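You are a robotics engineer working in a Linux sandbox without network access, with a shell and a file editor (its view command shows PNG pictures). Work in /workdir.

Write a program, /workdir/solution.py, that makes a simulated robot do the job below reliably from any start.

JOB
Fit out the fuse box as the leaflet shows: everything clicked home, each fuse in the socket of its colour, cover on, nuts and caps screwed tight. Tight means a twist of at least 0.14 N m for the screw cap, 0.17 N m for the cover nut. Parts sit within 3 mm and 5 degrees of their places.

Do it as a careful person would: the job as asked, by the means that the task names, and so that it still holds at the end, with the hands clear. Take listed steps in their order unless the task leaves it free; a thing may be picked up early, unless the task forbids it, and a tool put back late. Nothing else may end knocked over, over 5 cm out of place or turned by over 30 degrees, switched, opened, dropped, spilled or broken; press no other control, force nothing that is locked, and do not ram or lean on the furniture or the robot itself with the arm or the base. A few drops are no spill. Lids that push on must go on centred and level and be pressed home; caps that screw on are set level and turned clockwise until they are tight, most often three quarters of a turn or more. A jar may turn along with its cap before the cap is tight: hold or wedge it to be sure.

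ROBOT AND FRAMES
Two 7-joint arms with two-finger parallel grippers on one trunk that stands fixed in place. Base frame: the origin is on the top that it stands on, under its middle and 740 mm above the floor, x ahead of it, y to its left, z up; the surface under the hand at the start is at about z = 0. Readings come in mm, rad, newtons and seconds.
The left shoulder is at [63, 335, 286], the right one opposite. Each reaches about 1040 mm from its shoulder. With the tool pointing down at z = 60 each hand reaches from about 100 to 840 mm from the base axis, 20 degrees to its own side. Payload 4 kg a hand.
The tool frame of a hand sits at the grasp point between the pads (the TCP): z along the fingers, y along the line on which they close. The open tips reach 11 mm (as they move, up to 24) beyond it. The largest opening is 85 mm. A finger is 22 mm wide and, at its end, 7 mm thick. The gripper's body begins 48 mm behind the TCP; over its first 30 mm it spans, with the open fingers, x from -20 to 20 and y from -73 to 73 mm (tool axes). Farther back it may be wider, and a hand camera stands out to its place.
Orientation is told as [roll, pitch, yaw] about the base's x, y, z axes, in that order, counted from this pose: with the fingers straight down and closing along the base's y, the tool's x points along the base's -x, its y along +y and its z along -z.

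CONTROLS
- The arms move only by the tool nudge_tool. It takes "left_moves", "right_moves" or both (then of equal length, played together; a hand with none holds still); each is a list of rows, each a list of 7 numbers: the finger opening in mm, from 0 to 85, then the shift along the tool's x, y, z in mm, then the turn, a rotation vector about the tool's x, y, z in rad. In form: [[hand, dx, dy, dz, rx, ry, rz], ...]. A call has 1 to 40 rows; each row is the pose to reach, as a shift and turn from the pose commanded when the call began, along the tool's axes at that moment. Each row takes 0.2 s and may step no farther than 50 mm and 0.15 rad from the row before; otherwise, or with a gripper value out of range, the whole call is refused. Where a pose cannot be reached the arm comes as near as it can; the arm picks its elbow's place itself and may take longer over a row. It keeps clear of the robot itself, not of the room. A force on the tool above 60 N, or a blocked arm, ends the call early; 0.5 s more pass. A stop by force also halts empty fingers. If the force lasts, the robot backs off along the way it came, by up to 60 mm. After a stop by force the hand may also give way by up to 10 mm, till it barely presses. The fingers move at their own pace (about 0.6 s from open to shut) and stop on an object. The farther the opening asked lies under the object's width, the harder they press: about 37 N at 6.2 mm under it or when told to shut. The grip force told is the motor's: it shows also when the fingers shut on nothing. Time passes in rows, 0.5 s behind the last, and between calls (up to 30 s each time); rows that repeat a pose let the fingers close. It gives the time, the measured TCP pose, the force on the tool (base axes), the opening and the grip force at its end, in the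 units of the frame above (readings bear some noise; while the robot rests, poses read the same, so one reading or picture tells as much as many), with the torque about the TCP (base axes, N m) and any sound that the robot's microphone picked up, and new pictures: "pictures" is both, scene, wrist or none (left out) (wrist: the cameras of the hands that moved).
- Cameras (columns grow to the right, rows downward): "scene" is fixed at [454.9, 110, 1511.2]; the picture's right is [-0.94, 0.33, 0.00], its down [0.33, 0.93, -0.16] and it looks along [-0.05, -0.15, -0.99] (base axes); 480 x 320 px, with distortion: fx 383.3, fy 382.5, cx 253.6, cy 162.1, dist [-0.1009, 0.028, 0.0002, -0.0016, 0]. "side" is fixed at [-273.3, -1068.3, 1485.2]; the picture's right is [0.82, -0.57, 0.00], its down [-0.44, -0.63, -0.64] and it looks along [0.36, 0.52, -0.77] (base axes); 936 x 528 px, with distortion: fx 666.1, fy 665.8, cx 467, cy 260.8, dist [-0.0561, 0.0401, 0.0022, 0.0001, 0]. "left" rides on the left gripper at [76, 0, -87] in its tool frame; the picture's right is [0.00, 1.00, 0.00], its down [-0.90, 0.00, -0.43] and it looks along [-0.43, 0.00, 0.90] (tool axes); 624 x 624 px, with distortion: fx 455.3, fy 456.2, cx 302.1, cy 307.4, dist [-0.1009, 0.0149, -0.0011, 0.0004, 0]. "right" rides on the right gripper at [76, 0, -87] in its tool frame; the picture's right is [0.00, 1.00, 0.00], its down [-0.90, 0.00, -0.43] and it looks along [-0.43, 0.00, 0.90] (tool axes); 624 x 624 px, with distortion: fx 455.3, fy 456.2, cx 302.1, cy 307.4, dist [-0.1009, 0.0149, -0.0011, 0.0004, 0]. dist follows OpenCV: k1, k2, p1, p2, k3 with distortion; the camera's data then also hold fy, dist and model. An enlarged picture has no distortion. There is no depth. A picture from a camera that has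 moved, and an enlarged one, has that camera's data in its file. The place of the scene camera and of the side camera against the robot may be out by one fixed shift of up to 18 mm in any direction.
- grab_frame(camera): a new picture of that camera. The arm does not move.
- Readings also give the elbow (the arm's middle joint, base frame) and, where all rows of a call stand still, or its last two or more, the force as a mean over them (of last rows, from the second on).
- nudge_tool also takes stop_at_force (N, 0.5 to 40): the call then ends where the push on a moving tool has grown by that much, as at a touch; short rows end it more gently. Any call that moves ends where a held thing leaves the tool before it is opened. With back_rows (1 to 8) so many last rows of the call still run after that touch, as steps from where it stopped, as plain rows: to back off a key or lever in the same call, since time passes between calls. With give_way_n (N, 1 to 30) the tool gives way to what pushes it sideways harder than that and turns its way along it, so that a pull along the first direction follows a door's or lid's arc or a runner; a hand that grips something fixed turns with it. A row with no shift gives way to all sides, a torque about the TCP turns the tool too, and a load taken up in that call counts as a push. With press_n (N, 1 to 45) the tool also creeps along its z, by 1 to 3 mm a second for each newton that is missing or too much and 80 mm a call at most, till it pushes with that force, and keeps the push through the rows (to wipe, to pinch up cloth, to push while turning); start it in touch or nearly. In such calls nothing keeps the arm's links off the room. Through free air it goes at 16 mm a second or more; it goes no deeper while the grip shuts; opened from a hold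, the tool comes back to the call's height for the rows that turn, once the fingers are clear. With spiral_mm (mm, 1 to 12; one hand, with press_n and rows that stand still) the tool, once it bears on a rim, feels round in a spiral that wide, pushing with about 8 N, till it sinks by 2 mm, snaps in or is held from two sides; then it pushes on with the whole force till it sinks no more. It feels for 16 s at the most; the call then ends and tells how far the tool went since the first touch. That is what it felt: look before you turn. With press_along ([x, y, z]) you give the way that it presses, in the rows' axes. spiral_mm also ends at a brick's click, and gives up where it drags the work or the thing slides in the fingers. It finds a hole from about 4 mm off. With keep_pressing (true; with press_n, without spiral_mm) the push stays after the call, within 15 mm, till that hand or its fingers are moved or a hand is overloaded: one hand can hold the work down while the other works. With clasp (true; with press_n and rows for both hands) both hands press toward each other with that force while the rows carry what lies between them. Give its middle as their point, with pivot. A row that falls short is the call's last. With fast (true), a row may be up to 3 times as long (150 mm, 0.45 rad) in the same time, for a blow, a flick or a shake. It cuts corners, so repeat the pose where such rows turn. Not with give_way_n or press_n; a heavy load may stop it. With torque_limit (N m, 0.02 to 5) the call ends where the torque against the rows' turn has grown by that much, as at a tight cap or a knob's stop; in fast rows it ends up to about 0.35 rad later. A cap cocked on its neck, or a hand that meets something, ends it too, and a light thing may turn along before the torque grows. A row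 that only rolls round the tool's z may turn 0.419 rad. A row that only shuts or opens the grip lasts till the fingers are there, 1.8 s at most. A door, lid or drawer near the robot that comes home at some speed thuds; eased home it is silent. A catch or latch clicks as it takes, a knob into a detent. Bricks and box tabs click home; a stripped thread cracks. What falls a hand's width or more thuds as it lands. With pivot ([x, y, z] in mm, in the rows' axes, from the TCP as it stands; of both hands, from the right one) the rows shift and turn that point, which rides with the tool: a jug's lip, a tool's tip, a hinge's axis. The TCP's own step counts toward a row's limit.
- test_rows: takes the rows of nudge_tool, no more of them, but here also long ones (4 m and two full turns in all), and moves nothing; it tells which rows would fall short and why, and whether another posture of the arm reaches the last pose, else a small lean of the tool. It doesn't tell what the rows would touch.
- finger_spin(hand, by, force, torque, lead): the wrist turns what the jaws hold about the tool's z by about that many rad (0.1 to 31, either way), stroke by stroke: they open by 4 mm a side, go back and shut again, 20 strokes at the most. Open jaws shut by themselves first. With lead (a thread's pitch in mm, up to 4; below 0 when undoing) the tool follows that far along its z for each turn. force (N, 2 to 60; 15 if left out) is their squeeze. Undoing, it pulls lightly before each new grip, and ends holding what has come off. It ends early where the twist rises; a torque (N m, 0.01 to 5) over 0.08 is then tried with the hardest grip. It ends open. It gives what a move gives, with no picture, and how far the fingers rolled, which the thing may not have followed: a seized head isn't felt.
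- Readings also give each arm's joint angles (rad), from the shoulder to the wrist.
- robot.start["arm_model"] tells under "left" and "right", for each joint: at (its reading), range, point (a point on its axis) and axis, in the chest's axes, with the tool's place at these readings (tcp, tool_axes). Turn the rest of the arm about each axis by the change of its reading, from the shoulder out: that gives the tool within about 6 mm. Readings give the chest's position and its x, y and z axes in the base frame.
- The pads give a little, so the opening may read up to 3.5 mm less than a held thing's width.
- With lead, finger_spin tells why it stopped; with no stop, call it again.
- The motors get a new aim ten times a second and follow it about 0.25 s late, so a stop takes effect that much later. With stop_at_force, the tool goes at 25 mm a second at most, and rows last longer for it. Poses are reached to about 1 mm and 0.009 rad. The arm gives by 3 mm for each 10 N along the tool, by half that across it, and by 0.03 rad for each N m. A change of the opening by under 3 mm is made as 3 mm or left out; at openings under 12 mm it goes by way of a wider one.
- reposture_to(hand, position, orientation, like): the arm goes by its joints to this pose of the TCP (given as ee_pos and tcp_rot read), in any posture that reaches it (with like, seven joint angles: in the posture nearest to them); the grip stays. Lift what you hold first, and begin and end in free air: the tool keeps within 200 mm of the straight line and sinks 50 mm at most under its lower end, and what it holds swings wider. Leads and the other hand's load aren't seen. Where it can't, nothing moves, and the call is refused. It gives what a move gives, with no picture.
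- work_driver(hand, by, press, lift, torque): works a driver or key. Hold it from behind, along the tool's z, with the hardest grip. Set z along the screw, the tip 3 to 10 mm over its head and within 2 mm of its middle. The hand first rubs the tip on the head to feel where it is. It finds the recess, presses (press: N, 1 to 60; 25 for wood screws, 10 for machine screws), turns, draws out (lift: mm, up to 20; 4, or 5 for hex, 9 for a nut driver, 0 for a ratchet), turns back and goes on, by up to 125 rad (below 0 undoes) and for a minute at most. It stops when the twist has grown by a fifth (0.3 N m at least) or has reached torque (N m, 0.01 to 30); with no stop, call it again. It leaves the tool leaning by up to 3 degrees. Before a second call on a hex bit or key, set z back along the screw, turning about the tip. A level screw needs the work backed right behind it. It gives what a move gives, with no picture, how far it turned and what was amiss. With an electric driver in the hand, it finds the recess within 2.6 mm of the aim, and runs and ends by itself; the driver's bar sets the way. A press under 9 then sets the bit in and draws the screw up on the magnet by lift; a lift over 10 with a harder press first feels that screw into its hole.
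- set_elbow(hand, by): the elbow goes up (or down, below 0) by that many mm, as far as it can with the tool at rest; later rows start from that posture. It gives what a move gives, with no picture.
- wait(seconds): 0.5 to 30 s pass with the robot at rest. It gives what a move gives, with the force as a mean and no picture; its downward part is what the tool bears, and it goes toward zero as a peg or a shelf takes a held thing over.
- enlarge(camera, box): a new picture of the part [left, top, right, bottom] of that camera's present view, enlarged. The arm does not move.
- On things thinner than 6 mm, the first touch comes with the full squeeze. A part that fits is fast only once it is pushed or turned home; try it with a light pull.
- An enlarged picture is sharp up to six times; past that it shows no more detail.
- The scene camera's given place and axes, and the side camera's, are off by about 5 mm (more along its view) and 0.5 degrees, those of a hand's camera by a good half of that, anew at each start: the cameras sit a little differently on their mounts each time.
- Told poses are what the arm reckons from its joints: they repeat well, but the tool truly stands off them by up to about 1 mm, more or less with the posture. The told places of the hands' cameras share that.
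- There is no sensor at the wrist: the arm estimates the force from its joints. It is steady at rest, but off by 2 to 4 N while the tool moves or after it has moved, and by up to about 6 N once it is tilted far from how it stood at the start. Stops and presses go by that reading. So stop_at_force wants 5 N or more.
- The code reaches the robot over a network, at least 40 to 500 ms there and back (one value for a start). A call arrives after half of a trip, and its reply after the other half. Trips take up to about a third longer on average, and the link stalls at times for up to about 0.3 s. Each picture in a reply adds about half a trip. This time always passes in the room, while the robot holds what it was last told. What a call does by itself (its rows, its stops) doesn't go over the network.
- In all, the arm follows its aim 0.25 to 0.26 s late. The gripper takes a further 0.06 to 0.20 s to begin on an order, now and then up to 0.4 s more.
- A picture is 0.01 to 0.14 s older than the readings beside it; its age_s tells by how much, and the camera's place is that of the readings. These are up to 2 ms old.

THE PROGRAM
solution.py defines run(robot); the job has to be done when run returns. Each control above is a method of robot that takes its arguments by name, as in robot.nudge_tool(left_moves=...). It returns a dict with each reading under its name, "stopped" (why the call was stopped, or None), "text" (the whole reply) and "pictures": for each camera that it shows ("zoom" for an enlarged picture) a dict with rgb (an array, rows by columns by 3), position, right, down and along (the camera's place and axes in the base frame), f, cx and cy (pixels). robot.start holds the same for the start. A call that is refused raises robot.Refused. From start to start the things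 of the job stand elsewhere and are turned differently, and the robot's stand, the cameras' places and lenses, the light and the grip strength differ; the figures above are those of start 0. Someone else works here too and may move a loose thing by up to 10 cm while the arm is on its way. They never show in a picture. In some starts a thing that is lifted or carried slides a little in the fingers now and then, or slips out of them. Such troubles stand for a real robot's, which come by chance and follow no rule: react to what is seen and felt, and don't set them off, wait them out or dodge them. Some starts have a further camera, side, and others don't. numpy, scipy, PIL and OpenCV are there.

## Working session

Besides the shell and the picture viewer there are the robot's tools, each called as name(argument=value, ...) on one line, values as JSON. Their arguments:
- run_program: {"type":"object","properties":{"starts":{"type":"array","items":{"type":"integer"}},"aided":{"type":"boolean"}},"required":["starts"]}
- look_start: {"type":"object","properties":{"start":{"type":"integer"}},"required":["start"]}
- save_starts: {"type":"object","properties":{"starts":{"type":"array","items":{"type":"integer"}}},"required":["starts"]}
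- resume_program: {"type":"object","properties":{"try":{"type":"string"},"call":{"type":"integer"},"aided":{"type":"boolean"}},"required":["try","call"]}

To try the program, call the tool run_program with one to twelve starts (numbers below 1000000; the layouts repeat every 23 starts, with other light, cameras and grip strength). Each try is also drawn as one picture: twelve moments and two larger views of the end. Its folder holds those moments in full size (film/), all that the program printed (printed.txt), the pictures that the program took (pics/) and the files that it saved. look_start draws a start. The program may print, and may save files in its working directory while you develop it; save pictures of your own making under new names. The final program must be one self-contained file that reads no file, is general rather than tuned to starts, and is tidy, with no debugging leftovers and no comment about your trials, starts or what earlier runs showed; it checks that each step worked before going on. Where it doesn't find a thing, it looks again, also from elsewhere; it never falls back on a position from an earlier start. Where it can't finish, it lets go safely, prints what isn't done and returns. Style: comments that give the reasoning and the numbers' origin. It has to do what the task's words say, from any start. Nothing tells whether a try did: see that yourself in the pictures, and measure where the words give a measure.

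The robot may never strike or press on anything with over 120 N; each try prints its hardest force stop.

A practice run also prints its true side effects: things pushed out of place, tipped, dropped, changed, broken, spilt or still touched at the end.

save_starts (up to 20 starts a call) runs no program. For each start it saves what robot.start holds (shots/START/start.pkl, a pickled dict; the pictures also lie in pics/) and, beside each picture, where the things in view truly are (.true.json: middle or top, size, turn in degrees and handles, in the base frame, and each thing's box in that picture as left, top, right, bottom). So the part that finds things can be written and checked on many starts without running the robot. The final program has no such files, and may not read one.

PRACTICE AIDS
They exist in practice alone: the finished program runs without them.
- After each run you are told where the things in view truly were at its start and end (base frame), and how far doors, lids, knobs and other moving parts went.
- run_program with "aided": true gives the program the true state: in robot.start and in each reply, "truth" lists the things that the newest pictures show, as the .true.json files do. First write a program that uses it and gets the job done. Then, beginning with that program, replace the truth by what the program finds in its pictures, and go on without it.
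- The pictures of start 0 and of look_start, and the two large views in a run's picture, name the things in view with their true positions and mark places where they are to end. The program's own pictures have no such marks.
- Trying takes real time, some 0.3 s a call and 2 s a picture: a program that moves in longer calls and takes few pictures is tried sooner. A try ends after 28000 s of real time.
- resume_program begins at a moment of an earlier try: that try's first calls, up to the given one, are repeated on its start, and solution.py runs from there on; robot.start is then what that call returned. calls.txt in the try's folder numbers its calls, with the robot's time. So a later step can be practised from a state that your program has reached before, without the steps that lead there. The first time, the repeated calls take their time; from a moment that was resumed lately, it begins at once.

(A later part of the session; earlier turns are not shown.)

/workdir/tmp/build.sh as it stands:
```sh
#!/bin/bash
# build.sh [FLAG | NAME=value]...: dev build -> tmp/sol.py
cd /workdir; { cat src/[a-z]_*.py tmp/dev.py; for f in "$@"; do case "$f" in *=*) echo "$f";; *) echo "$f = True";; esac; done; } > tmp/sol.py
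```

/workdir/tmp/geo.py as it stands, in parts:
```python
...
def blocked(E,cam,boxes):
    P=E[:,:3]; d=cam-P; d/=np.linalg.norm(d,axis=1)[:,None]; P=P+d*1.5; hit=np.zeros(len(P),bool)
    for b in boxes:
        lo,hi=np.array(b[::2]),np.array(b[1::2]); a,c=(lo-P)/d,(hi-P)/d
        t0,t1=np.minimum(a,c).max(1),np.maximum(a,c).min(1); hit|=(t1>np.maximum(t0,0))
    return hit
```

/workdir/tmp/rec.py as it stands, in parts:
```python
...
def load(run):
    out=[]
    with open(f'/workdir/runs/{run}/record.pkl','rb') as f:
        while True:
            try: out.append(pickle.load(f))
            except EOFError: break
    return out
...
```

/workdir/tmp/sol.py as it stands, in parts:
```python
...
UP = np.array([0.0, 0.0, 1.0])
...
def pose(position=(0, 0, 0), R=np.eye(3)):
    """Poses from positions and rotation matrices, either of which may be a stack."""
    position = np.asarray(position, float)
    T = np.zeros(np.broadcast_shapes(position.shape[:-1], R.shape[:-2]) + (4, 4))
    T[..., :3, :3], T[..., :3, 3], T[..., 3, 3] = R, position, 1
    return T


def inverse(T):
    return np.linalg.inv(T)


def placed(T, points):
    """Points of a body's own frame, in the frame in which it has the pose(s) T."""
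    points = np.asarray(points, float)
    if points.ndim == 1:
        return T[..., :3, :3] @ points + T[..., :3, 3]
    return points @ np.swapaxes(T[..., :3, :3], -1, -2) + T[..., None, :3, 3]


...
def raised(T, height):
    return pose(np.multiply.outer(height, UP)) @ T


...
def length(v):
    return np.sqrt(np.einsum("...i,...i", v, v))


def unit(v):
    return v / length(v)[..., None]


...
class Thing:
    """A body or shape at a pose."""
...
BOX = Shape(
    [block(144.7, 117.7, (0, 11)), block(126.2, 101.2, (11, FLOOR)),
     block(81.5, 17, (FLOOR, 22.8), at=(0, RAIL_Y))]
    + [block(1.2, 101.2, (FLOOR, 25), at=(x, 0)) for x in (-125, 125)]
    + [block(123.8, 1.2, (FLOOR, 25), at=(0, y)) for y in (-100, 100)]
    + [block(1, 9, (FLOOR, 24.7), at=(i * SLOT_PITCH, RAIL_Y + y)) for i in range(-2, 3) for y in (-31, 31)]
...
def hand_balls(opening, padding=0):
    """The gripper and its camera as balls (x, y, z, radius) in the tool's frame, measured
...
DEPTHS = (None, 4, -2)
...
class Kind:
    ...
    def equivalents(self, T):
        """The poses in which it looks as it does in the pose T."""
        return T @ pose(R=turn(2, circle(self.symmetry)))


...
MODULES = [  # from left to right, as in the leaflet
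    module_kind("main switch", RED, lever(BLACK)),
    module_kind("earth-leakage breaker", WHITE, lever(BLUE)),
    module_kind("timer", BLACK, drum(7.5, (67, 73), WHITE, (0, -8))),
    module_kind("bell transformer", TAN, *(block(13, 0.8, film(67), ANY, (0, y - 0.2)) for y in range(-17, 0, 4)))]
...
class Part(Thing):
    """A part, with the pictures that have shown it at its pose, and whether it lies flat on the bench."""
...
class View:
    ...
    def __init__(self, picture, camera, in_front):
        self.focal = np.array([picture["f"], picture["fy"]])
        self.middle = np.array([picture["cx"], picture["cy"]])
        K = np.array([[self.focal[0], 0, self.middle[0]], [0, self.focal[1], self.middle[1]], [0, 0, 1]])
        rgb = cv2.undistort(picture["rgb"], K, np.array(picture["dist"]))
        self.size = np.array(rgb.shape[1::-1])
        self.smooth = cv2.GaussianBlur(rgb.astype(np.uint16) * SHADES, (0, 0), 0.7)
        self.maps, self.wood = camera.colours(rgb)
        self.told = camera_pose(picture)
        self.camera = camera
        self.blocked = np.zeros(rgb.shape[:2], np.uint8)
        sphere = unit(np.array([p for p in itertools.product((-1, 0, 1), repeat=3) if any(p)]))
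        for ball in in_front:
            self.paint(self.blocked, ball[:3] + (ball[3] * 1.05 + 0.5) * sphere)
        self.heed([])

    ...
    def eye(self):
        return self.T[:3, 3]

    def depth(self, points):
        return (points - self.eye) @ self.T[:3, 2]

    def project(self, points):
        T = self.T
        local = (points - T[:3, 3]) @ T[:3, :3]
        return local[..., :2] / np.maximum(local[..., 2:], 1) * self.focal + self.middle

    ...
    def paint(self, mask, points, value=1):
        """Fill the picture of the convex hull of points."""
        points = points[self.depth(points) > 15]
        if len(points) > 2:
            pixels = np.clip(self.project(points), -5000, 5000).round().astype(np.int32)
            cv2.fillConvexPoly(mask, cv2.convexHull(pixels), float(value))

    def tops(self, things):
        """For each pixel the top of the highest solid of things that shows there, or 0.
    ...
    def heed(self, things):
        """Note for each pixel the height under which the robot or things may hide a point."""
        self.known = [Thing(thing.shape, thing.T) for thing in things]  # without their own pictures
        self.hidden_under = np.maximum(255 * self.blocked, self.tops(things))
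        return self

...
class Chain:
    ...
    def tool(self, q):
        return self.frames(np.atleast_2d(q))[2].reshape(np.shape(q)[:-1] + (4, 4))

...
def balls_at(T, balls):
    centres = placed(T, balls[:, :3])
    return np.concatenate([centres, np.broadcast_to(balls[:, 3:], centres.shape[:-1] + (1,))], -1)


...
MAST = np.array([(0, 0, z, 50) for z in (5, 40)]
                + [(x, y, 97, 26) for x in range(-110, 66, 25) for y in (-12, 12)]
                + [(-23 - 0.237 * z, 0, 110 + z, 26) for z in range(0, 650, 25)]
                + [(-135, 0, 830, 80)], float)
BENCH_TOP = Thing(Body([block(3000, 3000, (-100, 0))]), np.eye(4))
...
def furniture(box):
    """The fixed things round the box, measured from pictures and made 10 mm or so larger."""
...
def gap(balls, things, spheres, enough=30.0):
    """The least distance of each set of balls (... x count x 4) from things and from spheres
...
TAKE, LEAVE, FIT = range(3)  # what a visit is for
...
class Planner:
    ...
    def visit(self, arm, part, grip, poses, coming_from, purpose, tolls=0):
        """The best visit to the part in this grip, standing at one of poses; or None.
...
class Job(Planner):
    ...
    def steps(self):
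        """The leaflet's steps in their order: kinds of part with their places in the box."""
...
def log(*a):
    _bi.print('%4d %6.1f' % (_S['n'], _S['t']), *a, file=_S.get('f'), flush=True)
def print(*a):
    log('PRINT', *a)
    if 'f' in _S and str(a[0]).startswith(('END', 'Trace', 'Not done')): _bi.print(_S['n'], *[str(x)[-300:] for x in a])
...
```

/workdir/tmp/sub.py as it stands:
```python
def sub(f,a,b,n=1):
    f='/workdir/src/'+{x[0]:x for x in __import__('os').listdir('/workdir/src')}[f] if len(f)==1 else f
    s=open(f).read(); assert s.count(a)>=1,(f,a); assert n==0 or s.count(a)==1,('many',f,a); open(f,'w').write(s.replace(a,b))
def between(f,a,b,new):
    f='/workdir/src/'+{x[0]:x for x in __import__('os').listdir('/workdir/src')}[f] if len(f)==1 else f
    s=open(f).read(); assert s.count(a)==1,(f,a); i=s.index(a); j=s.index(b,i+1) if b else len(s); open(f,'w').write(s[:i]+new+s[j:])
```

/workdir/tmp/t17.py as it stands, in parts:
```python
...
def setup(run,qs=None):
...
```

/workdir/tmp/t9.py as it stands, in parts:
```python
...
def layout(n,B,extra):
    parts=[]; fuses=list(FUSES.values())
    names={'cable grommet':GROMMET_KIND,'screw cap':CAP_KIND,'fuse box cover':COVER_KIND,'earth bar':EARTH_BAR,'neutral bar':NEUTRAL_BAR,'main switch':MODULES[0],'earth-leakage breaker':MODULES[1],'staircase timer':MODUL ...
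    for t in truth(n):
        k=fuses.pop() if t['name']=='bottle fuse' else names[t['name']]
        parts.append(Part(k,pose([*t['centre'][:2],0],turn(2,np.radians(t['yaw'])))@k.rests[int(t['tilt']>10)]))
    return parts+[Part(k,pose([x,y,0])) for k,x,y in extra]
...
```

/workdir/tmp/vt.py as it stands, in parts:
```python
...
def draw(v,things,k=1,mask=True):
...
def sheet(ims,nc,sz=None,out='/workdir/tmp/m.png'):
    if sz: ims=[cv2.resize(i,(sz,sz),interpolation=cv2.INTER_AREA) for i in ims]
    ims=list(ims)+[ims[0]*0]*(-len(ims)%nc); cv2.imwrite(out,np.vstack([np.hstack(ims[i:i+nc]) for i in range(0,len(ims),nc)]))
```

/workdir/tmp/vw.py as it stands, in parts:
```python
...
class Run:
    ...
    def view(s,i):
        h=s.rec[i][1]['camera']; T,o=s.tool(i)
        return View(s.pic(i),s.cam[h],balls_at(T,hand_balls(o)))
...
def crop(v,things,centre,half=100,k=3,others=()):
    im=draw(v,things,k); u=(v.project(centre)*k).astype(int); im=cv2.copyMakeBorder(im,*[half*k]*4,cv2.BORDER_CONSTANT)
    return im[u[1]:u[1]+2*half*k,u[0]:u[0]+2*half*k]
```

View /workdir/tmp/m.png

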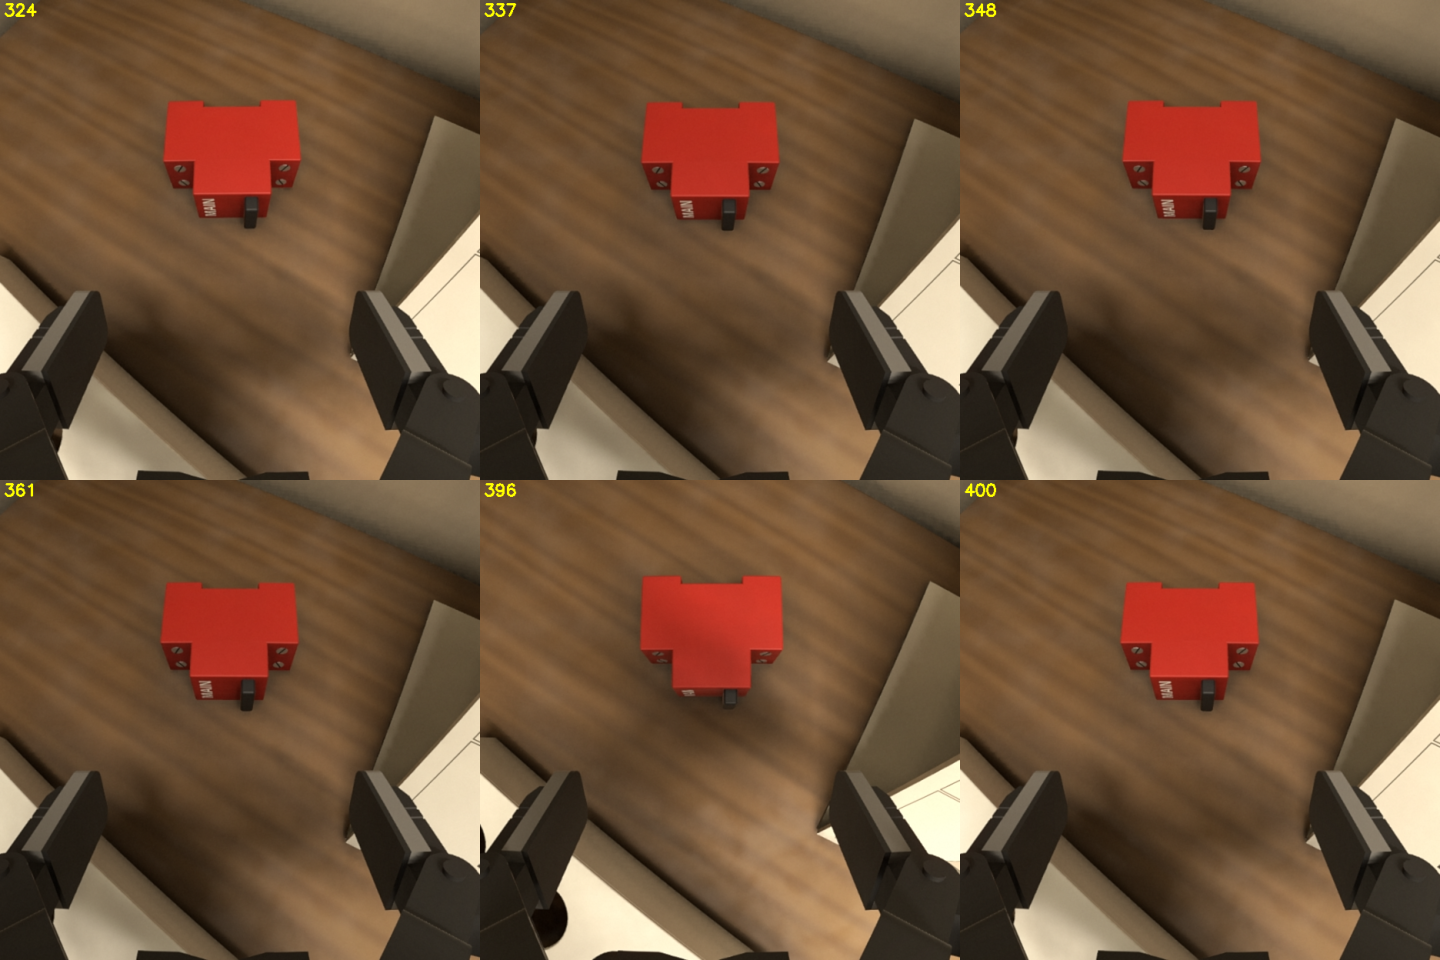

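```bash
cd /workdir/tmp; cat > t53.py <<'E'
from zv import *
ims=[]
for run,calls in (('026_start205',(324,396)),('026_start204',(349,)),('026_start207',(479,)),('024_start106',(109,196)),('024_start109',(360,)),('024_start112',(392,))):
    R=Run(run); box=pickle.load(open(f'/workdir/runs/{run}/layout.pkl','rb'))[0]
    for i in calls:
        v=R.view(i).heed(furniture(box)); im=draw(v,[]); im[...,0]=np.maximum(im[...,0],v.hidden_under); ims.append(im)
sheet(ims,4,300)
E
python t53.py
```

```text
(no output)
```

View /workdir/tmp/m.png

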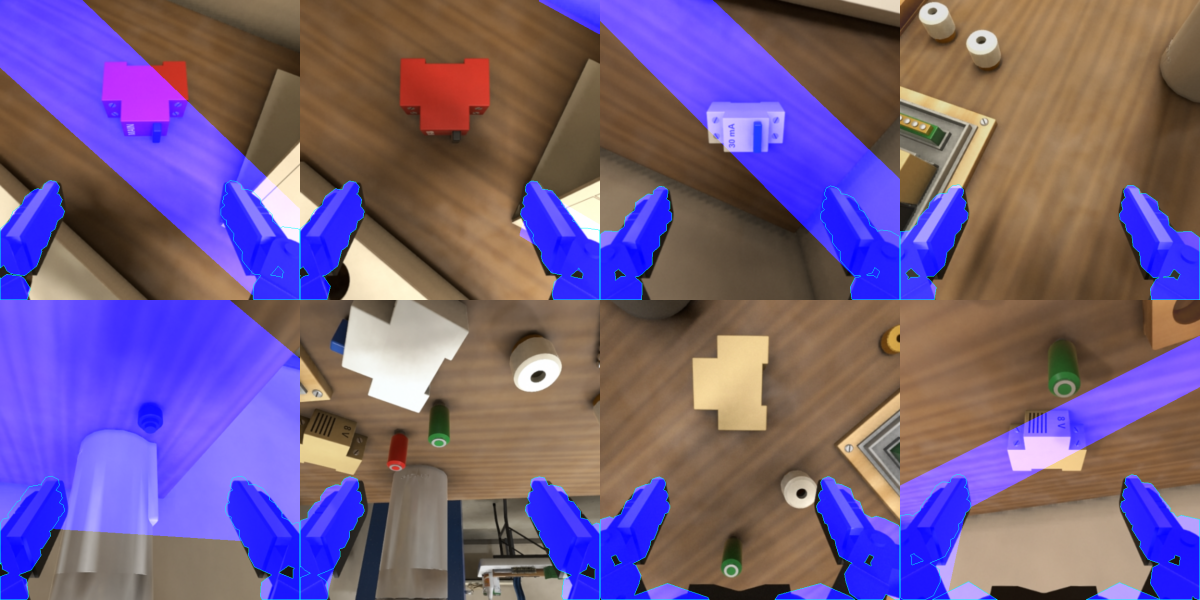

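```bash
cd /workdir/tmp; python - <<'E'
from sub import *
between('d','    def paint(self, mask','    def tops(','''    def paint(self, mask, points, value=1):
        """Fill the picture of the convex hull of points, as far as it lies 15 mm before the camera."""
        ahead = self.depth(points)[:, None] - 15
        near, far = ahead[:, 0] <= 0, ahead[:, 0] > 0
        shares = ahead[far] / (ahead[far] - ahead[near, None])
        cuts = points[far] + shares * (points[near, None] - points[far])
        if far.any():
            pixels = self.project(np.vstack([points[far], *cuts])).round().astype(np.int32)
            cv2.fillConvexPoly(mask, cv2.convexHull(pixels), float(value))

''')
E
bash build.sh; python t53.py; cd ..; for n in 201 203 206 208; do echo == $n; grep -E "DROP|FAILED|STEP|fallen" runs/026_start$n/log.txt | awk '/STEP/{s=$0; next} /DROP/{printf "\n%s", $0; k=0; next} /fallen/{k++; if(k==1) {$1="";$2="";$3="";$4=""; printf " |%s", $0}; next} /FAILED/{printf " FAILED(%s)", $4}' | sed 's/array//g; s/  */ /g' | cut -c1-170; echo; done
```

```text
== 201

 86 266.0 DROP grommet [ 25. -11. 151.] | (([70.7, 0.2, 28.3]), ([0.09, 1. , 0.02]), 'quality 0.76')
 167 478.0 DROP grommet [ 1. 47. 161.] | (([-14.2, -1.3, 28.6]), ([1. , 0.06, 0.03]), 'quality 0.85') FAILED(grommet)
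 238 831.6 DROP earth bar [110. -71. 163.] | bar (([ 84.1, -13.2, 34.7]), ([0. , 0.4 , 0.92]), 'quality 0.60')
 357 1122.4 DROP main switch [-17. 18. 187.] | breaker (([ 216.6, -196.9, 162.5]), ([ 0.42, -0.44, -0.79]), 'quality 0.43')
 472 1461.5 DROP earth-leakage breaker [-50. -90. 191.]
 678 1909.7 DROP blue fuse [-12. 56. 180.] | fuse (([42.6, 1.3, 28.3]), ([ 0.07, -0.97, -0.22]), 'quality 0.64') FAILED(blue)
 789 2224.7 DROP nut [-76. 44. 187.] | (([-18. , -12.4, 80.5]), ([-0.65, -0.76, -0. ]), 'quality 0.78') FAILED(nut) FAILED(nut)

== 203
 | (([-25.5, -41.5, 36.3]), ([ 0. , -0.11, 0.99]), 'quality 0.75')
 86 344.3 DROP grommet [ 17. -43. 152.] | (([ 17.2, -42.8, 32. ]), ([ 0.01, 0.08, -1. ]), 'quality 0.80')
 139 528.8 DROP grommet [ 20. 29. 159.] | (([102.8, -72.5, 36.1]), ([-0.58, 0.07, 0.81]), 'quality 0.68')
 220 780.8 DROP earth bar [110. -90. 154.] | bar (([68.1, 2.6, 34.3]), ([ 0.63, -0.02, 0.78]), 'quality 0.83')
 325 1053.7 DROP neutral bar [-110. 1. 143.] | bar (([-84.5, -57.3, 29.9]), ([ 0.97, 0.21, -0.1 ]), 'quality 0.89')
 479 1484.2 DROP earth-leakage breaker [ 28. -58. 187.] | breaker (([ -3.3, -54.6, 55.5]), ([-0.16, 0.87, 0.47]), 'quality 0.80')
 608 1879.0 DROP bell transformer [ 50. -45. 166.] | transformer (([ 79.4, -37.7, 49.2]), ([ 0.07, -0.91, 0.4 ]), 'quality 0.84')
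 728 2141.3 DROP yellow fuse [ 93. 90. 191.] | fuse (([223. , 107.2, 10.6]), ([ 0.21, -0.98, -0.01]), 'quality 0.83')
 810 2388.1 DROP cover [ 8. -7. 187.] | (([-44.9, -13.1, 289. ]), ([-0.91, 0.18, -0.38]), 'quality 0.00') FAILED(cover) FAILED(nut) FAILED(nut)
1601 5411.8 DROP cap [-99. 73. 189.] | (([ 5.2, 9. , 129.7]), ([-1. , -0. , -0.09]), 'quality 0.49')

== 206

 55 203.2 DROP grommet [-40. -48. 151.] | (([-39.8, -48.3, 32.7]), ([ 0.22, 0.17, -0.96]), 'quality 0.78')
 125 430.4 DROP grommet [ 8. -49. 152.] | (([-19. , -79.2, 25.5]), ([ 0.59, 0.56, -0.58]), 'quality 0.72')
 322 938.1 DROP main switch [-82. -16. 174.] | switch (([-39.6, -14.5, 57.8]), ([ 0.27, -0.13, 0.95]), 'quality 0.93')
 378 1113.2 DROP earth-leakage breaker [ 11. -4. 173.]
 450 1280.3 DROP timer [ 50. -77. 180.] | (([ 83.1, -36.9, 52.4]), ([ 0.17, -0.9 , 0.41]), 'quality 0.79')
 557 1557.7 DROP green fuse [-54. 28. 175.] | fuse (([-58. , 55.9, 45.6]), ([ 0.99, -0.05, 0.16]), 'quality 0.75')
 653 1769.1 DROP blue fuse [ 83. 90. 198.]
 747 1938.1 DROP cover [ 21. 10. 164.] | (([59.9, -7.1, 76.9]), ([ 0.41, 0.24, -0.88]), 'quality 0.29') FAILED(cover)
 968 3019.5 DROP nut [-72. 6. 188.] | (([62.9, -2.6, 72.2]), ([ 0.39, 0.24, -0.89]), 'quality 0.28') FAILED(nut)

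== 208

 85 321.2 DROP grommet [-33. 70. 142.] | (([-22.7, 62.8, 82.8]), ([ 0.25, -0.65, -0.71]), 'quality 0.55') FAILED(grommet)
 826 2036.7 DROP earth bar [ 86. 49. 142.] | bar (([ 90.2, -37.3, 29.4]), ([-0.03, -0.95, -0.31]), 'quality 0.99')
 980 2442.5 DROP neutral bar [-110. -1. 148.] | bar (([-166.1, -5.9, 12.9]), ([ 0.72, -0.69, 0.07]), 'quality 0.99') FAILED(neutral)
1136 2955.7 DROP main switch [ -7. -11. 170.] | (([-37.4, 16.5, 46.1]), ([ 0.59, -0.8 , 0.15]), 'quality 0.32')
1329 3445.7 DROP timer [ 7. 22. 170.] | (([45.8, 0.4, 55.3]), ([-0.64, 0.24, -0.73]), 'quality 0.28') FAILED(timer) FAILED(bell)
```

View /workdir/tmp/m.png

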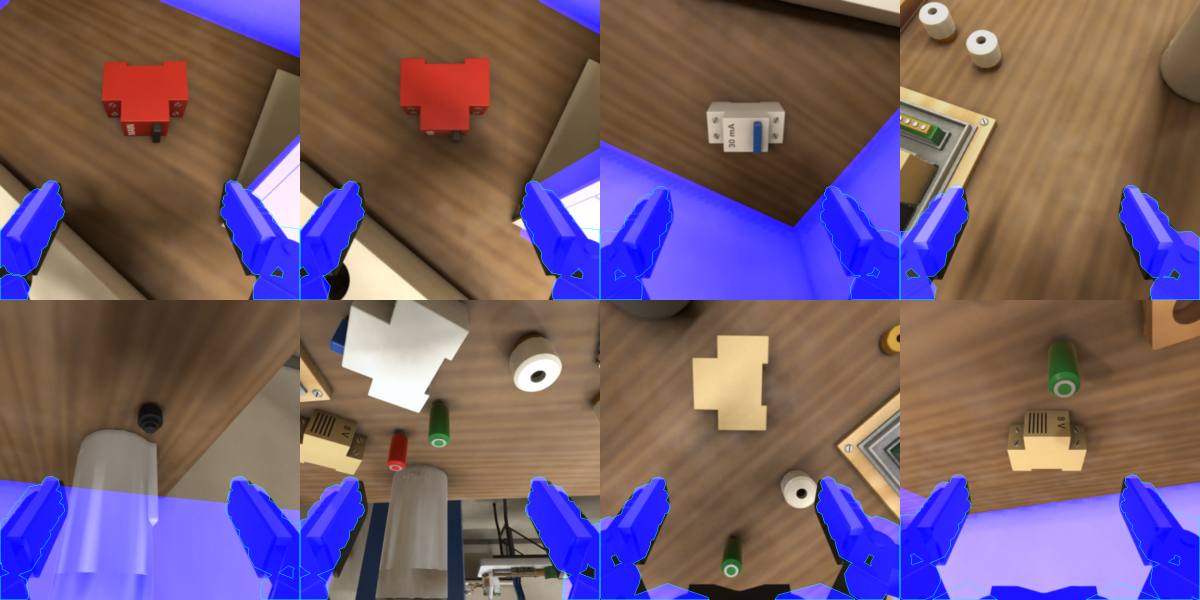

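```bash
cd /workdir; f=runs/026_start201/log.txt; s() { awk -v a=$2 -v b=$3 '$1>=a && $1<=b' $1 | sed 's/array//g; s/  */ /g' | cut -c1-130 | head -${4:-22}; echo ...; }; s $f 167 230 14; s $f 678 720 14; s $f 789 860 14; f=runs/026_start208/log.txt; s $f 85 400 30;  s $f 980 1100 22; s $f 1329 1440 22
```

```text
 167 478.0 DROP grommet [ 1. 47. 161.]
 168 479.0 !! nudge_tool None thud
 168 479.0 PRINT grommet: dropped on purpose
 173 486.0 fallen grommet (([-14.2, -1.3, 28.6]), ([1. , 0.06, 0.03]), 'quality 0.85')
 173 486.0 found grommet [374. 179. 29.] up 0.0 quality 0.85 []
 173 486.0 PRINT grommet: the grommet can't be gripped where it is
 177 511.4 fallen grommet (([-14.5, -1.6, 28.2]), ([1. , 0.06, 0.01]), 'quality 0.77')
 177 511.4 found grommet [373. 179. 28.] up 0.0 quality 0.77 ['grommet']
 177 511.4 PRINT grommet: the grommet can't be gripped where it is
 181 535.8 fallen grommet (([-14.7, -1.3, 26.9]), ([1. , 0.05, 0.04]), 'quality 0.83')
 181 535.8 found grommet [374. 179. 27.] up 0.0 quality 0.83 ['grommet']
 181 535.8 PRINT grommet: the grommet can't be gripped where it is
 185 559.8 fallen grommet (([-14.3, -1.4, 28.6]), ([1. , 0.05, 0.03]), 'quality 0.86')
 185 559.8 found grommet [374. 179. 29.] up 0.0 quality 0.86 ['grommet']
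...
 678 1909.7 DROP blue fuse [-12. 56. 180.]
 679 1910.8 PRINT blue fuse: dropped on purpose
 684 1919.9 fallen blue fuse (([42.6, 1.3, 28.3]), ([ 0.07, -0.97, -0.22]), 'quality 0.64')
 684 1919.9 found blue fuse [376. 122. 28.] up -0.2 quality 0.64 []
 684 1919.9 PRINT blue fuse: the blue fuse can't be gripped where it is
 688 1937.0 fallen blue fuse (([39.7, 0.3, 32.6]), ([ 0.04, -1. , 0. ]), 'quality 0.80')
 688 1937.0 found blue fuse [375. 125. 33.] up 0.0 quality 0.80 ['blue fuse']
 688 1937.0 PRINT blue fuse: the blue fuse can't be gripped where it is
 692 1953.8 fallen blue fuse (([39.8, 0.7, 32.8]), ([ 0.08, -1. , 0.01]), 'quality 0.77')
 692 1953.8 found blue fuse [376. 125. 33.] up 0.0 quality 0.77 ['blue fuse']
 692 1953.8 PRINT blue fuse: the blue fuse can't be gripped where it is
 696 1970.7 fallen blue fuse (([43.3, 1.3, 28.6]), ([ 0.09, -0.98, -0.17]), 'quality 0.67')
 696 1970.7 found blue fuse [377. 121. 29.] up -0.2 quality 0.67 ['blue fuse']
 696 1970.7 PRINT blue fuse: the blue fuse can't be gripped where it is
...
 789 2224.7 DROP nut [-76. 44. 187.]
 790 2225.8 !! nudge_tool None thud
 790 2225.8 PRINT nut: dropped on purpose
 797 2238.1 fallen nut (([-18. , -12.4, 80.5]), ([-0.65, -0.76, -0. ]), 'quality 0.78')
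 797 2238.1 found nut [363. 183. 80.] up -0.0 quality 0.78 []
 797 2238.1 PRINT nut: the nut can't be gripped where it is
 801 2255.7 fallen nut (([-18.4, -12.4, 80.3]), ([-0.64, -0.77, -0. ]), 'quality 0.86')
 801 2255.7 found nut [362. 183. 80.] up -0.0 quality 0.86 ['nut']
 801 2255.7 PRINT nut: the nut can't be gripped where it is
 805 2273.8 fallen nut (([-18.4, -12.4, 80.6]), ([-0.63, -0.77, 0. ]), 'quality 0.82')
 805 2273.8 found nut [363. 183. 81.] up 0.0 quality 0.82 ['nut']
 805 2273.8 PRINT nut: the nut can't be gripped where it is
 809 2292.1 fallen nut (([-18.3, -12.3, 80.3]), ([-0.64, -0.77, -0.01]), 'quality 0.81')
 809 2292.1 found nut [363. 183. 80.] up -0.0 quality 0.81 ['nut']
...
 85 321.2 DROP grommet [-33. 70. 142.]
 86 322.5 PRINT grommet: dropped on purpose
 93 342.1 fallen grommet (([-22.7, 62.8, 82.8]), ([ 0.25, -0.65, -0.71]), 'quality 0.55')
 93 342.1 found grommet [388. 38. 83.] up -0.7 quality 0.55 []
 93 342.1 plan right [ 69. 126. 12.] lean 16 30 opening 41.0 cost 26.8 44.5
 99 389.5 close look (([3.1, 7.4, 0.7]), 'up -0.7 quality 0.56', 3, 'FREE')
 99 389.5 plan right [ 333. -660. 12.] lean 6 45 opening 41.0 cost 29.3 53.7
 102 428.5 close look (([-0.5, -1.7, -1.3]), 'up -0.8 quality 0.39', 4, 'FREE')
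 104 442.2 shown 0.98 of 1.00
 104 442.2 last look [-1.9 -2.3 -0.1] 0.001 support 0.44
 106 446.0 PRINT grommet: the fingers shut to 0.0 mm on a grommet of 25.0 mm
 115 471.7 fallen grommet (([-29.9, 63. , 77.6]), ([ 0.2 , 0.66, -0.73]), 'quality 0.29')
 122 498.9 plan right [ 80. 120. 0.] lean 30 30 opening 41.0 cost 8.9 22.9
 127 513.2 close look (([-1.3, -2.6, 0. ]), 'up 1.0 quality 0.90', 4, '')
 129 516.8 shown 1.00 of 1.00
 129 516.8 last look [-0.3 -0.3 -0.2] 0.000 support 0.90
 145 552.4 fallen grommet (([-29. , 60.7, 84.3]), ([-0.19, -0.85, 0.48]), 'quality 0.33')
 152 581.5 plan right final lean 0 0 opening 41.0 cost 4.9 14.1
 157 595.1 close look (([-1.1, -1.7, 0. ]), 'up 1.0 quality 0.71', 2, '')
 159 598.2 shown 1.00 of 1.00
 159 598.2 last look [-0.3 -0.1 0. ] 0.000 support 0.66
 165 609.8 held [ 0.3 0.55 -0.27] [-0. 0. -0.] support 0.61
 165 609.8 tight [ 0.12 0.54 -0. ] support 0.61
 165 609.8 box [1. 0.59 0.03] support 0.56
 169 614.9 touch 17.8 [0.2 0.1] grip 25.0 False
 170 616.6 pressed 16.5 [-0.3 -0. ] [ -9.2 -10.3 33.4] True
 177 627.6 check [-0.5 -0. -0.3] 0.000 support 0.77 ['1.00', '1.00']
 177 627.6 STEP grommet real 1556 cpu 276 MB 292
 181 634.4 fallen grommet None
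 187 645.7 plan right final lean 0 0 opening 41.0 cost 3.9 6.0
...
 980 2442.5 DROP neutral bar [-110. -1. 148.]
 981 2443.7 PRINT neutral bar: dropped on purpose
 986 2451.8 fallen neutral bar (([-166.1, -5.9, 12.9]), ([ 0.72, -0.69, 0.07]), 'quality 0.99')
 986 2451.8 found neutral bar [320. 181. 13.] up 0.1 quality 0.99 []
 986 2451.8 fallen grommet (([-175.9, -2.7, 8.7]), ([ 0.75, 0.39, -0.54]), 'quality 0.03')
 992 2479.1 PRINT neutral bar: the neutral bar can't be gripped where it is
 996 2488.7 fallen neutral bar (([-166.2, -6.2, 12.5]), ([ 0.71, -0.7 , 0.02]), 'quality 0.99')
 996 2488.7 found neutral bar [320. 181. 12.] up 0.0 quality 0.99 ['neutral bar']
 996 2488.7 fallen grommet (([-205.3, -6.9, 35.8]), ([-0.29, 0.15, 0.94]), 'quality 0.30')
1002 2526.4 PRINT neutral bar: the neutral bar can't be gripped where it is
1006 2535.8 fallen neutral bar (([-166.1, -6. , 13. ]), ([ 0.72, -0.7 , 0.04]), 'quality 0.99')
1006 2535.8 found neutral bar [320. 181. 13.] up 0.0 quality 0.99 ['neutral bar']
1006 2535.8 fallen grommet None
1012 2564.9 PRINT neutral bar: the neutral bar can't be gripped where it is
1016 2574.2 fallen neutral bar (([-166.4, -6.4, 12.5]), ([ 0.71, -0.7 , 0.02]), 'quality 0.98')
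1016 2574.2 found neutral bar [320. 181. 13.] up 0.0 quality 0.98 ['neutral bar']
1016 2574.2 fallen grommet (([-203.7, -2.4, 35.9]), ([-0.3 , -0.52, 0.8 ]), 'quality 0.27')
1022 2606.5 PRINT neutral bar: the neutral bar can't be gripped where it is
1026 2615.6 fallen neutral bar (([-166.2, -6.3, 13.1]), ([ 0.72, -0.7 , 0.04]), 'quality 0.96')
1026 2615.6 found neutral bar [320. 181. 13.] up 0.0 quality 0.96 ['neutral bar']
1026 2615.6 fallen grommet None
1032 2644.2 PRINT neutral bar: the neutral bar can't be gripped where it is
...
1329 3445.7 DROP timer [ 7. 22. 170.]
1330 3446.8 PRINT timer: dropped on purpose
1335 3454.3 fallen timer (([45.8, 0.4, 55.3]), ([-0.64, 0.24, -0.73]), 'quality 0.28')
1335 3454.3 fallen grommet (([ 60.2, 23.9, 136.4]), ([ 0.79, 0.28, -0.55]), 'quality 0.17')
1345 3504.6 fallen timer (([52. , 14.8, 69.5]), ([ 0.51, -0.08, 0.86]), 'quality 0.26')
1345 3504.6 found timer [340. -37. 69.] up 0.9 quality 0.26 []
1345 3504.6 fallen grommet (([ 40.5, -12.3, 120.4]), ([ 0.04, -0.88, 0.47]), 'quality 0.36')
1345 3504.6 found grommet [313. -25. 120.] up 0.5 quality 0.36 []
1345 3504.6 PRINT timer: the timer can't be gripped where it is
1349 3544.0 fallen timer (([54.3, 13.8, 59.8]), ([ 0.56, -0.66, -0.51]), 'quality 0.38')
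1359 3590.0 fallen timer (([54.6, 12.5, 59.5]), ([ 0.57, -0.62, -0.54]), 'quality 0.68')
1359 3590.0 found timer [338. -40. 59.] up -0.5 quality 0.68 ['timer']
1359 3590.0 PRINT timer: the timer can't be gripped where it is
1363 3625.6 fallen timer (([54.6, 12.4, 58.9]), ([ 0.57, -0.62, -0.54]), 'quality 0.69')
1363 3625.6 found timer [338. -40. 59.] up -0.5 quality 0.69 ['timer']
1363 3625.6 PRINT timer: the timer can't be gripped where it is
1367 3661.1 fallen timer (([50.7, 19. , 76.8]), ([0.67, 0.65, 0.35]), 'quality 0.40')
1377 3712.3 fallen timer (([54.6, 12.5, 58.6]), ([ 0.57, -0.62, -0.54]), 'quality 0.67')
1377 3712.3 found timer [338. -40. 59.] up -0.5 quality 0.67 ['timer']
1377 3712.3 PRINT timer: the timer can't be gripped where it is
1381 3746.9 fallen timer (([52.7, 14.5, 54.6]), ([ 0.54, -0.67, -0.52]), 'quality 0.45')
1391 3794.9 fallen timer (([54.1, 14.1, 54.2]), ([ 0.53, -0.67, -0.52]), 'quality 0.49')
...
```

```bash
cd /workdir/tmp; cat > t54.py <<'E'
from zv import *
ims=[]
for a in sys.argv[1:]:
    run,i=a.split(':'); i=int(i); R=Run(run if '_' in run else '026_start'+run); box=pickle.load(open(f'/workdir/runs/{R.rec and (run if "_" in run else "026_start"+run)}/layout.pkl','rb'))[0]
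    v=R.view(i); im=crop(v,[],box[:3,3]+40*UP,210,1); cv2.putText(im,a,(5,20),0,.6,(0,255,255),2); ims.append(im)
sheet(ims,4,380)
E
python t54.py 201:173 201:684 201:797 208:93 208:986 208:1335 203:816 206:753 2>&1 | tail -3; awk '$1>=810 && $1<=830' ../runs/026_start203/log.txt | cut -c1-140 | head -5;  awk '$1>=747 && $1<=770' ../runs/026_start206/log.txt | cut -c1-140 | head -5
```

```text
 810 2388.1 DROP cover [  8.  -7. 187.]
 811 2389.4 PRINT cover: dropped on purpose
 818 2404.4    fallen cover (array([-44.9, -13.1, 289. ]), array([-0.91,  0.18, -0.38]), 'quality 0.00')
 828 2455.2    fallen cover (array([-54.5, -12. , 284.3]), array([-0.93,  0.15, -0.34]), 'quality 0.00')
 747 1938.1 DROP cover [ 21.  10. 164.]
 748 1939.1 PRINT cover: dropped on purpose
 755 1953.8    fallen cover (array([59.9, -7.1, 76.9]), array([ 0.41,  0.24, -0.88]), 'quality 0.29')
 765 2010.4    fallen cover (array([58.4, -6.9, 77.5]), array([-0.04, -0.23,  0.97]), 'quality 0.26')
 765 2010.4    found cover [368. 106.  77.] up 1.0 quality 0.26 []
```

```bash
cd /workdir/tmp; python t54.py 201:173 201:684 201:797 208:93 208:986 208:1335 203:818 206:755 2>&1 | tail -3
```

```text
(no output)
```

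View /workdir/tmp/m.png

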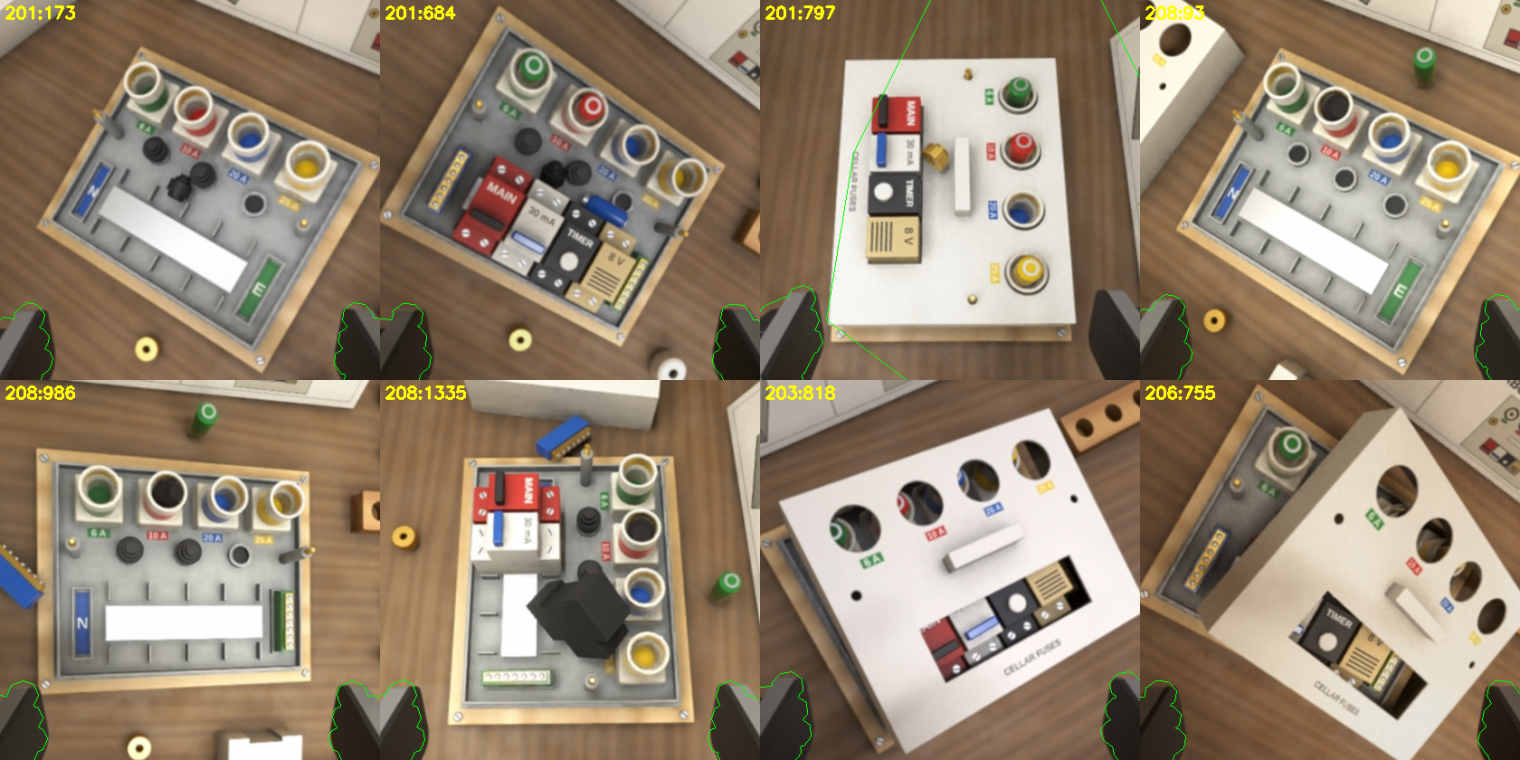

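```bash
cd /workdir/tmp; cat > t55.py <<'E'
from zv import *
R=Run('026_start201'); v=R.view(797); T,o=R.tool(797); print(o, v.blocked.mean())
sphere = unit(np.array([p for p in itertools.product((-1, 0, 1), repeat=3) if any(p)]))
for b0,b in zip(hand_balls(o),balls_at(T,hand_balls(o))):
    m=np.zeros_like(v.blocked); P=b[:3]+(b[3]*1.05+.5)*sphere; v.paint(m,P)
    if m.mean()>.05: print(b0,m.mean(),v.depth(P).round(1).max())
E
python t55.py; cd ..; python - <<'E'
import glob,re
n=0
for f in sorted(glob.glob('runs/02[0-6]_start*/log.txt')):
    L=open(f).read().split('\n'); steps=sum('STEP' in l for l in L); picks=sum('last look' in l for l in L); n+=picks
    if '026_start205' in f: continue
    for i,l in enumerate(L):
        if 'slipped out' in l:
            nxt=[x for x in L[i:i+12] if ' found ' in x or 'fallen' in x][:2]
            print(f[5:-8],re.sub(' +',' ',l)[:50],'|',*[re.sub(' +',' ',x.replace('array',''))[12:70] for x in nxt])
print(n,'picks')
E
```

```text
84.7 0.5547285913872453
[ 80.   0. -98.  21.] 0.40010170118343197 17.8
020_start12  82 197.0 PRINT grommet: the grommet slipped out o | und grommet [215. 25. 12.] up 0.0 quality 0.72 [] ound grommet [215. 24. 13.] up 1.0 quality 0.58 ['grommet'
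020_start8  67 174.0 PRINT grommet: the grommet slipped out o | und grommet [293. 297. 12.] up 0.0 quality 0.82 []
022_start0  66 226.1 PRINT grommet: the grommet slipped out o | und grommet [204. 95. 12.] up -0.0 quality 0.79 []
023_start16  57 195.9 PRINT grommet: the grommet slipped out o | llen grommet None
024_start104  538 1434.0 PRINT nut: the nut slipped out of the  | found nut [241. 124. 7.] up 1.0 quality 0.86 []
026_start203  47 206.5 PRINT grommet: the grommet slipped out o | llen grommet (([-25.5, -41.5, 36.3]), ([ 0. , -0.11, 0.99] und grommet [332. -10. 36.] up 1.0 quality 0.75 []
026_start203  307 1012.5 PRINT neutral bar: the neutral bar sli | found neutral bar [301. 203. 13.] up 1.0 quality 0.86 ['ne fallen neutral bar (([-84.5, -57.3, 29.9]), ([ 0.97, 0.21,
026_start203  509 1586.2 PRINT earth-leakage breaker: the earth | fallen earth-leakage breaker (([-218.1, 45.4, 34.1]), ([-0 found earth-leakage breaker [418. 183. 34.] up -0.9 qualit
026_start204  120 347.8 PRINT grommet: the grommet slipped out  | allen grommet (([58.2, 20.3, 29. ]), ([ 0.01, -0.2 , 0.98] ound grommet [ 246. -243. 29.] up 1.0 quality 0.77 []
026_start204  476 1425.1 PRINT bell transformer: the bell trans | fallen bell transformer None found bell transformer [527. 248. 34.] up 1.0 quality 0.90
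026_start208 1114 2896.4 PRINT main switch: the main switch sli | fallen grommet (([-202.3, -2.1, 36.1]), ([-0.31, -0.48, 0. fallen main switch (([-221.8, 22.6, 12.2]), ([-0.78, -0.37
845 picks
```

```bash
cd /workdir/tmp; cat t41.py; sed -n 1,30p t17.py; cat ../src/e_chain.py | grep -n "def \|class " 
```

```text
from t17 import *
cases = (('023_start7', (-60.5,-9,29.8), (.8,.13,.59)), ('023_start3', (-60.2,-19.7,27.6), (-.62,.79,.01)), ('023_start13', (-92.1,2.1,27.7), (-.3,.95,-.01)), ('023_start4', (22.9,-79.1,29.5), (-.04,.81,.58)))
for run, c, ax in cases:
    r, j = setup(run); k, g = j.steps()[0]; p = j.choose(k); j.in_use = j.arms[1]
    R = Rotation.align_vectors([unit(np.array(ax))], [UP])[0].as_matrix()
    p.T = pose(placed(j.box, c), R) @ pose(-p.shape.centre); p.flat = False
    t = time.process_time(); plan = j.plan(p, g)
    print(run, plan and (plan[0].arm.hand, plan[0].grip.depth, plan[0].grip.width, plan[0].T[:3, 2], plan[0].opening, round(plan[0].cost), plan[1].at[:3, 2:].T, round(plan[1].cost)), '%.1f s' % (time.process_time() - t))
from fake import *
def setup(run,qs=None):
    from rec import load
    rec=load(run); box,parts,cols=pickle.load(open(f'/workdir/runs/{run}/layout.pkl','rb'))
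    from rec import pic
    st=dict(rec[0][2]); st['pictures']={c:pic(st,c) for c in st['pictures']}
    r=Fake(st); j=r.job=Job(r); K={k.name:k for k in KINDS}
    j.box=box; j.furniture=furniture(box); j.parts=[Part(K[n],T,q) for n,T,q in parts]; j.socket_colours=cols
    for a in j.arms: a.box=box; r.q[a.hand]=PARKED.copy()
    for a in j.arms: a._read(r.reply()); a.aim=a.T
    return r,j
if __name__=='__main__':
    r,j=setup('018_start20'); k,g=j.steps()[0]; p=j.choose(k); pick,place,final=j.plan(p,g); arm=pick.arm
    print(p.centre,pick.q,pick.q_free,pick.free[-1][:3,3]); sp=j.spheres(arm)
    q=np.linspace(arm.q,pick.q_free,12); print(j.room_at(arm,q,sp).round(),arm.chain.tool(q)[:,:3,3].round().T)
    print([j.route(arm,pick.q_free,[]) is not None for _ in range(3)])
8:class Chain:
11:    def __init__(self, start, hand):
28:    def frames(self, q):
37:    def tool(self, q):
40:    def margin(self, q):
43:    def postures(self, T):
59:        def angles(R, side):  # about z, y and z again; there are two solutions
71:    def follow(self, q, poses):
83:    def balls(self, q, carried):
88:        def link(a, b, count, radius):
97:def balls_at(T, balls):
102:def travel_time(q, to):
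```

```bash
cd /workdir/tmp; python - <<'E'
from sub import *
sub('d','''        for ball in in_front:
''','''        for ball in in_front[length(in_front[:, :3] - self.eye) > in_front[:, 3] + 5]:  # all but the camera's own
''')
E
bash build.sh; cat > t56.py <<'E'
# settle random parts in the box -> falls.pkl
from t17 import *
rng=np.random.default_rng(1); out=[]
r,j=setup('026_start201'); steps=j.steps(); inv=inverse(j.box)
for n in range(110):
    i=rng.choice([0,1,2,0,1,2,0,1,2,3,4,5,6,7,8,9,10,11,12,14,15,16,17,18,19]); k,g=steps[i]
    things=[BENCH_TOP,Thing(BOX,np.eye(4))]+[Thing(kk.shape,inv@gg) for kk,gg in steps[:i]]
    P=np.vstack([k.shape.edges[::max(1,len(k.shape.edges)//120),:3],k.shape.skin[::max(1,len(k.shape.skin)//120)]])-k.shape.centre; B=np.c_[P,0*P[:,0]]
    xy=np.clip((inv@g)[:2,3]+rng.normal(0,35,2),[-115,-90],[115,90]); T=pose([*xy,160],Rotation.random(random_state=rng).as_matrix())
    f=lambda T:gap(balls_at(T,B),things,MAST+[0,0,5000,0],3.)
    C=raised(T,-np.arange(0,160,1.)); T=C[max(0,np.argmax(f(C)<0)-1)]
    for it in range(170):
        s=rng.choice([.3,1,2.5]); d=rng.normal(0,s,(40,6)); d[:,2]=-np.abs(d[:,2])*.4
        C=pose(T[:3,3]+d[:,:3],Rotation.from_rotvec(d[:,3:]/k.shape.radius).as_matrix()@T[:3,:3]); ok=f(C)>-.1
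        if ok.any(): T=C[ok][C[ok][:,2,3].argmin()]
    out.append((i,T@pose(-k.shape.centre)))
pickle.dump(out,open('falls.pkl','wb'))
E
time python t56.py
cat > t57.py <<'E'
from t17 import *
falls=pickle.load(open('falls.pkl','rb')); res={}
part=int(sys.argv[1]) if len(sys.argv)>1 else None
r,j=setup('026_start201'); steps=j.steps(); loose=list(j.parts); j.in_use=j.arms[0]
for n,(i,T) in enumerate(falls):
    if part is not None and n%2!=part: continue
    k,g=steps[i]; j.parts=list(loose)
    for kk,gg in steps[:i+1]:
        p=[p for p in j.parts if p.kind is kk and not p.installed][0]; j.parts.remove(p); p=Part(kk,gg); p.installed=True; j.parts.append(p)
    p.installed=p.flat=False; p.T=j.box@T; t=time.process_time(); got=None
    for rank in sorted({g.rank for g in k.grips}) if hasattr(k.grips[0],'rank') else DEPTHS:
        if any(j.visit(a,p,gr,k.equivalents(p.T),None,TAKE) for a in j.arms for gr in k.grips if getattr(gr,'rank',getattr(gr,'depth',0))==rank): got=str(rank); break
    res.setdefault(k.name.split()[-1] if k not in MODULES else 'module',[]).append(got)
    if not got: print(n,k,placed(T,k.shape.centre).round(),T[:3,2].round(2),T[2,:2].round(2),'%.0fs'%(time.process_time()-t))
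import collections
for k,v in res.items(): print(k,dict(collections.Counter(v)))
E
(python t57.py 0 > a.txt & python t57.py 1 > b.txt; wait); cat a.txt b.txt | cut -c18-
```

```text
5. -5. 26.] [ 0.99 -0.11 -0.  ] [ 0.85 -0.52] 1s
4. 28.] [ 0.74 -0.67 -0.02] [-0.98 -0.2 ] 1s
 30.  28.] [ 0.75 -0.13 -0.65] [0.74 0.13] 0s
9.  67.] [-0.26  0.42 -0.87] [ 0.44 -0.21] 0s
2. 42.] [ 0.22 -0.08 -0.97] [ 0.17 -0.16] 2s
8. 28.] [ 0.3  -0.95 -0.02] [0.98 0.19] 1s
8. 28.] [-0.57 -0.82 -0.03] [0.83 0.56] 1s
1. 28.] [-0.75 -0.11 -0.65] [0.42 0.63] 1s
 30.  28.] [ 0.5   0.56 -0.66] [-0.37 -0.65] 0s
. -84.  26.] [-0.   -0.97 -0.25] [-0.96  0.08] 1s
105. -110.   19.] [ 0.02 -0.93 -0.38] [-0.93  0.  ] 0s
2.  0. 26.] [-0.97  0.24 -0.  ] [-0.38  0.93] 1s
er [ 85. -22.  51.] [-0.03  0.85 -0.53] [-0.83 -0.2 ] 0s
23. 28.] [-0.47  0.68 -0.56] [-0.83  0.08] 1s
, None: 2, '-2': 1, '4': 1}
-2': 3, '4': 2}
ne': 2, None: 2}
'-2': 5, None: 8, 'None': 3}

': 1, 'None': 4}
. 30.] [ 0.58 -0.49  0.65] [ 0.52 -0.56] 0s
. 13. 26.] [ 0.15 -0.99  0.  ] [0.92 0.39] 1s
 20.  28.] [0.98 0.2  0.03] [-0.83  0.55] 0s
3.  46.] [-0.46 -0.8  -0.39] [ 0.92 -0.07] 0s
6. 34. 32.] [ 0.96 -0.03 -0.28] [0.15 0.95] 1s
 26.  28.] [ 0.01  1.   -0.01] [-0.5  -0.86] 1s
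 48.] [ 0.13 -0.92 -0.36] [-0.91  0.22] 0s
114.   50.] [ 0.58  0.64 -0.5 ] [0.48 0.72] 0s
4. 30.] [-0.12 -0.75  0.64] [-0.12 -0.76] 0s
2.  18.  26.] [0.08 1.   0.  ] [0.17 0.99] 1s
6. 31.] [ 0.79 -0.59 -0.17] [-0.92 -0.35] 0s
5.  51.] [ 0.02  0.25 -0.97] [ 0.   -0.25] 0s
mer [ 89. -10.  61.] [ 0.62 -0.46 -0.64] [ 0.57 -0.52] 0s
4, None: 5, '-2': 10, '4': 3}

': 2, '-2': 1}
4': 7}
one: 5, 'None': 7}

real	7m16.697s
user	7m11.569s
sys	0m4.907s
```

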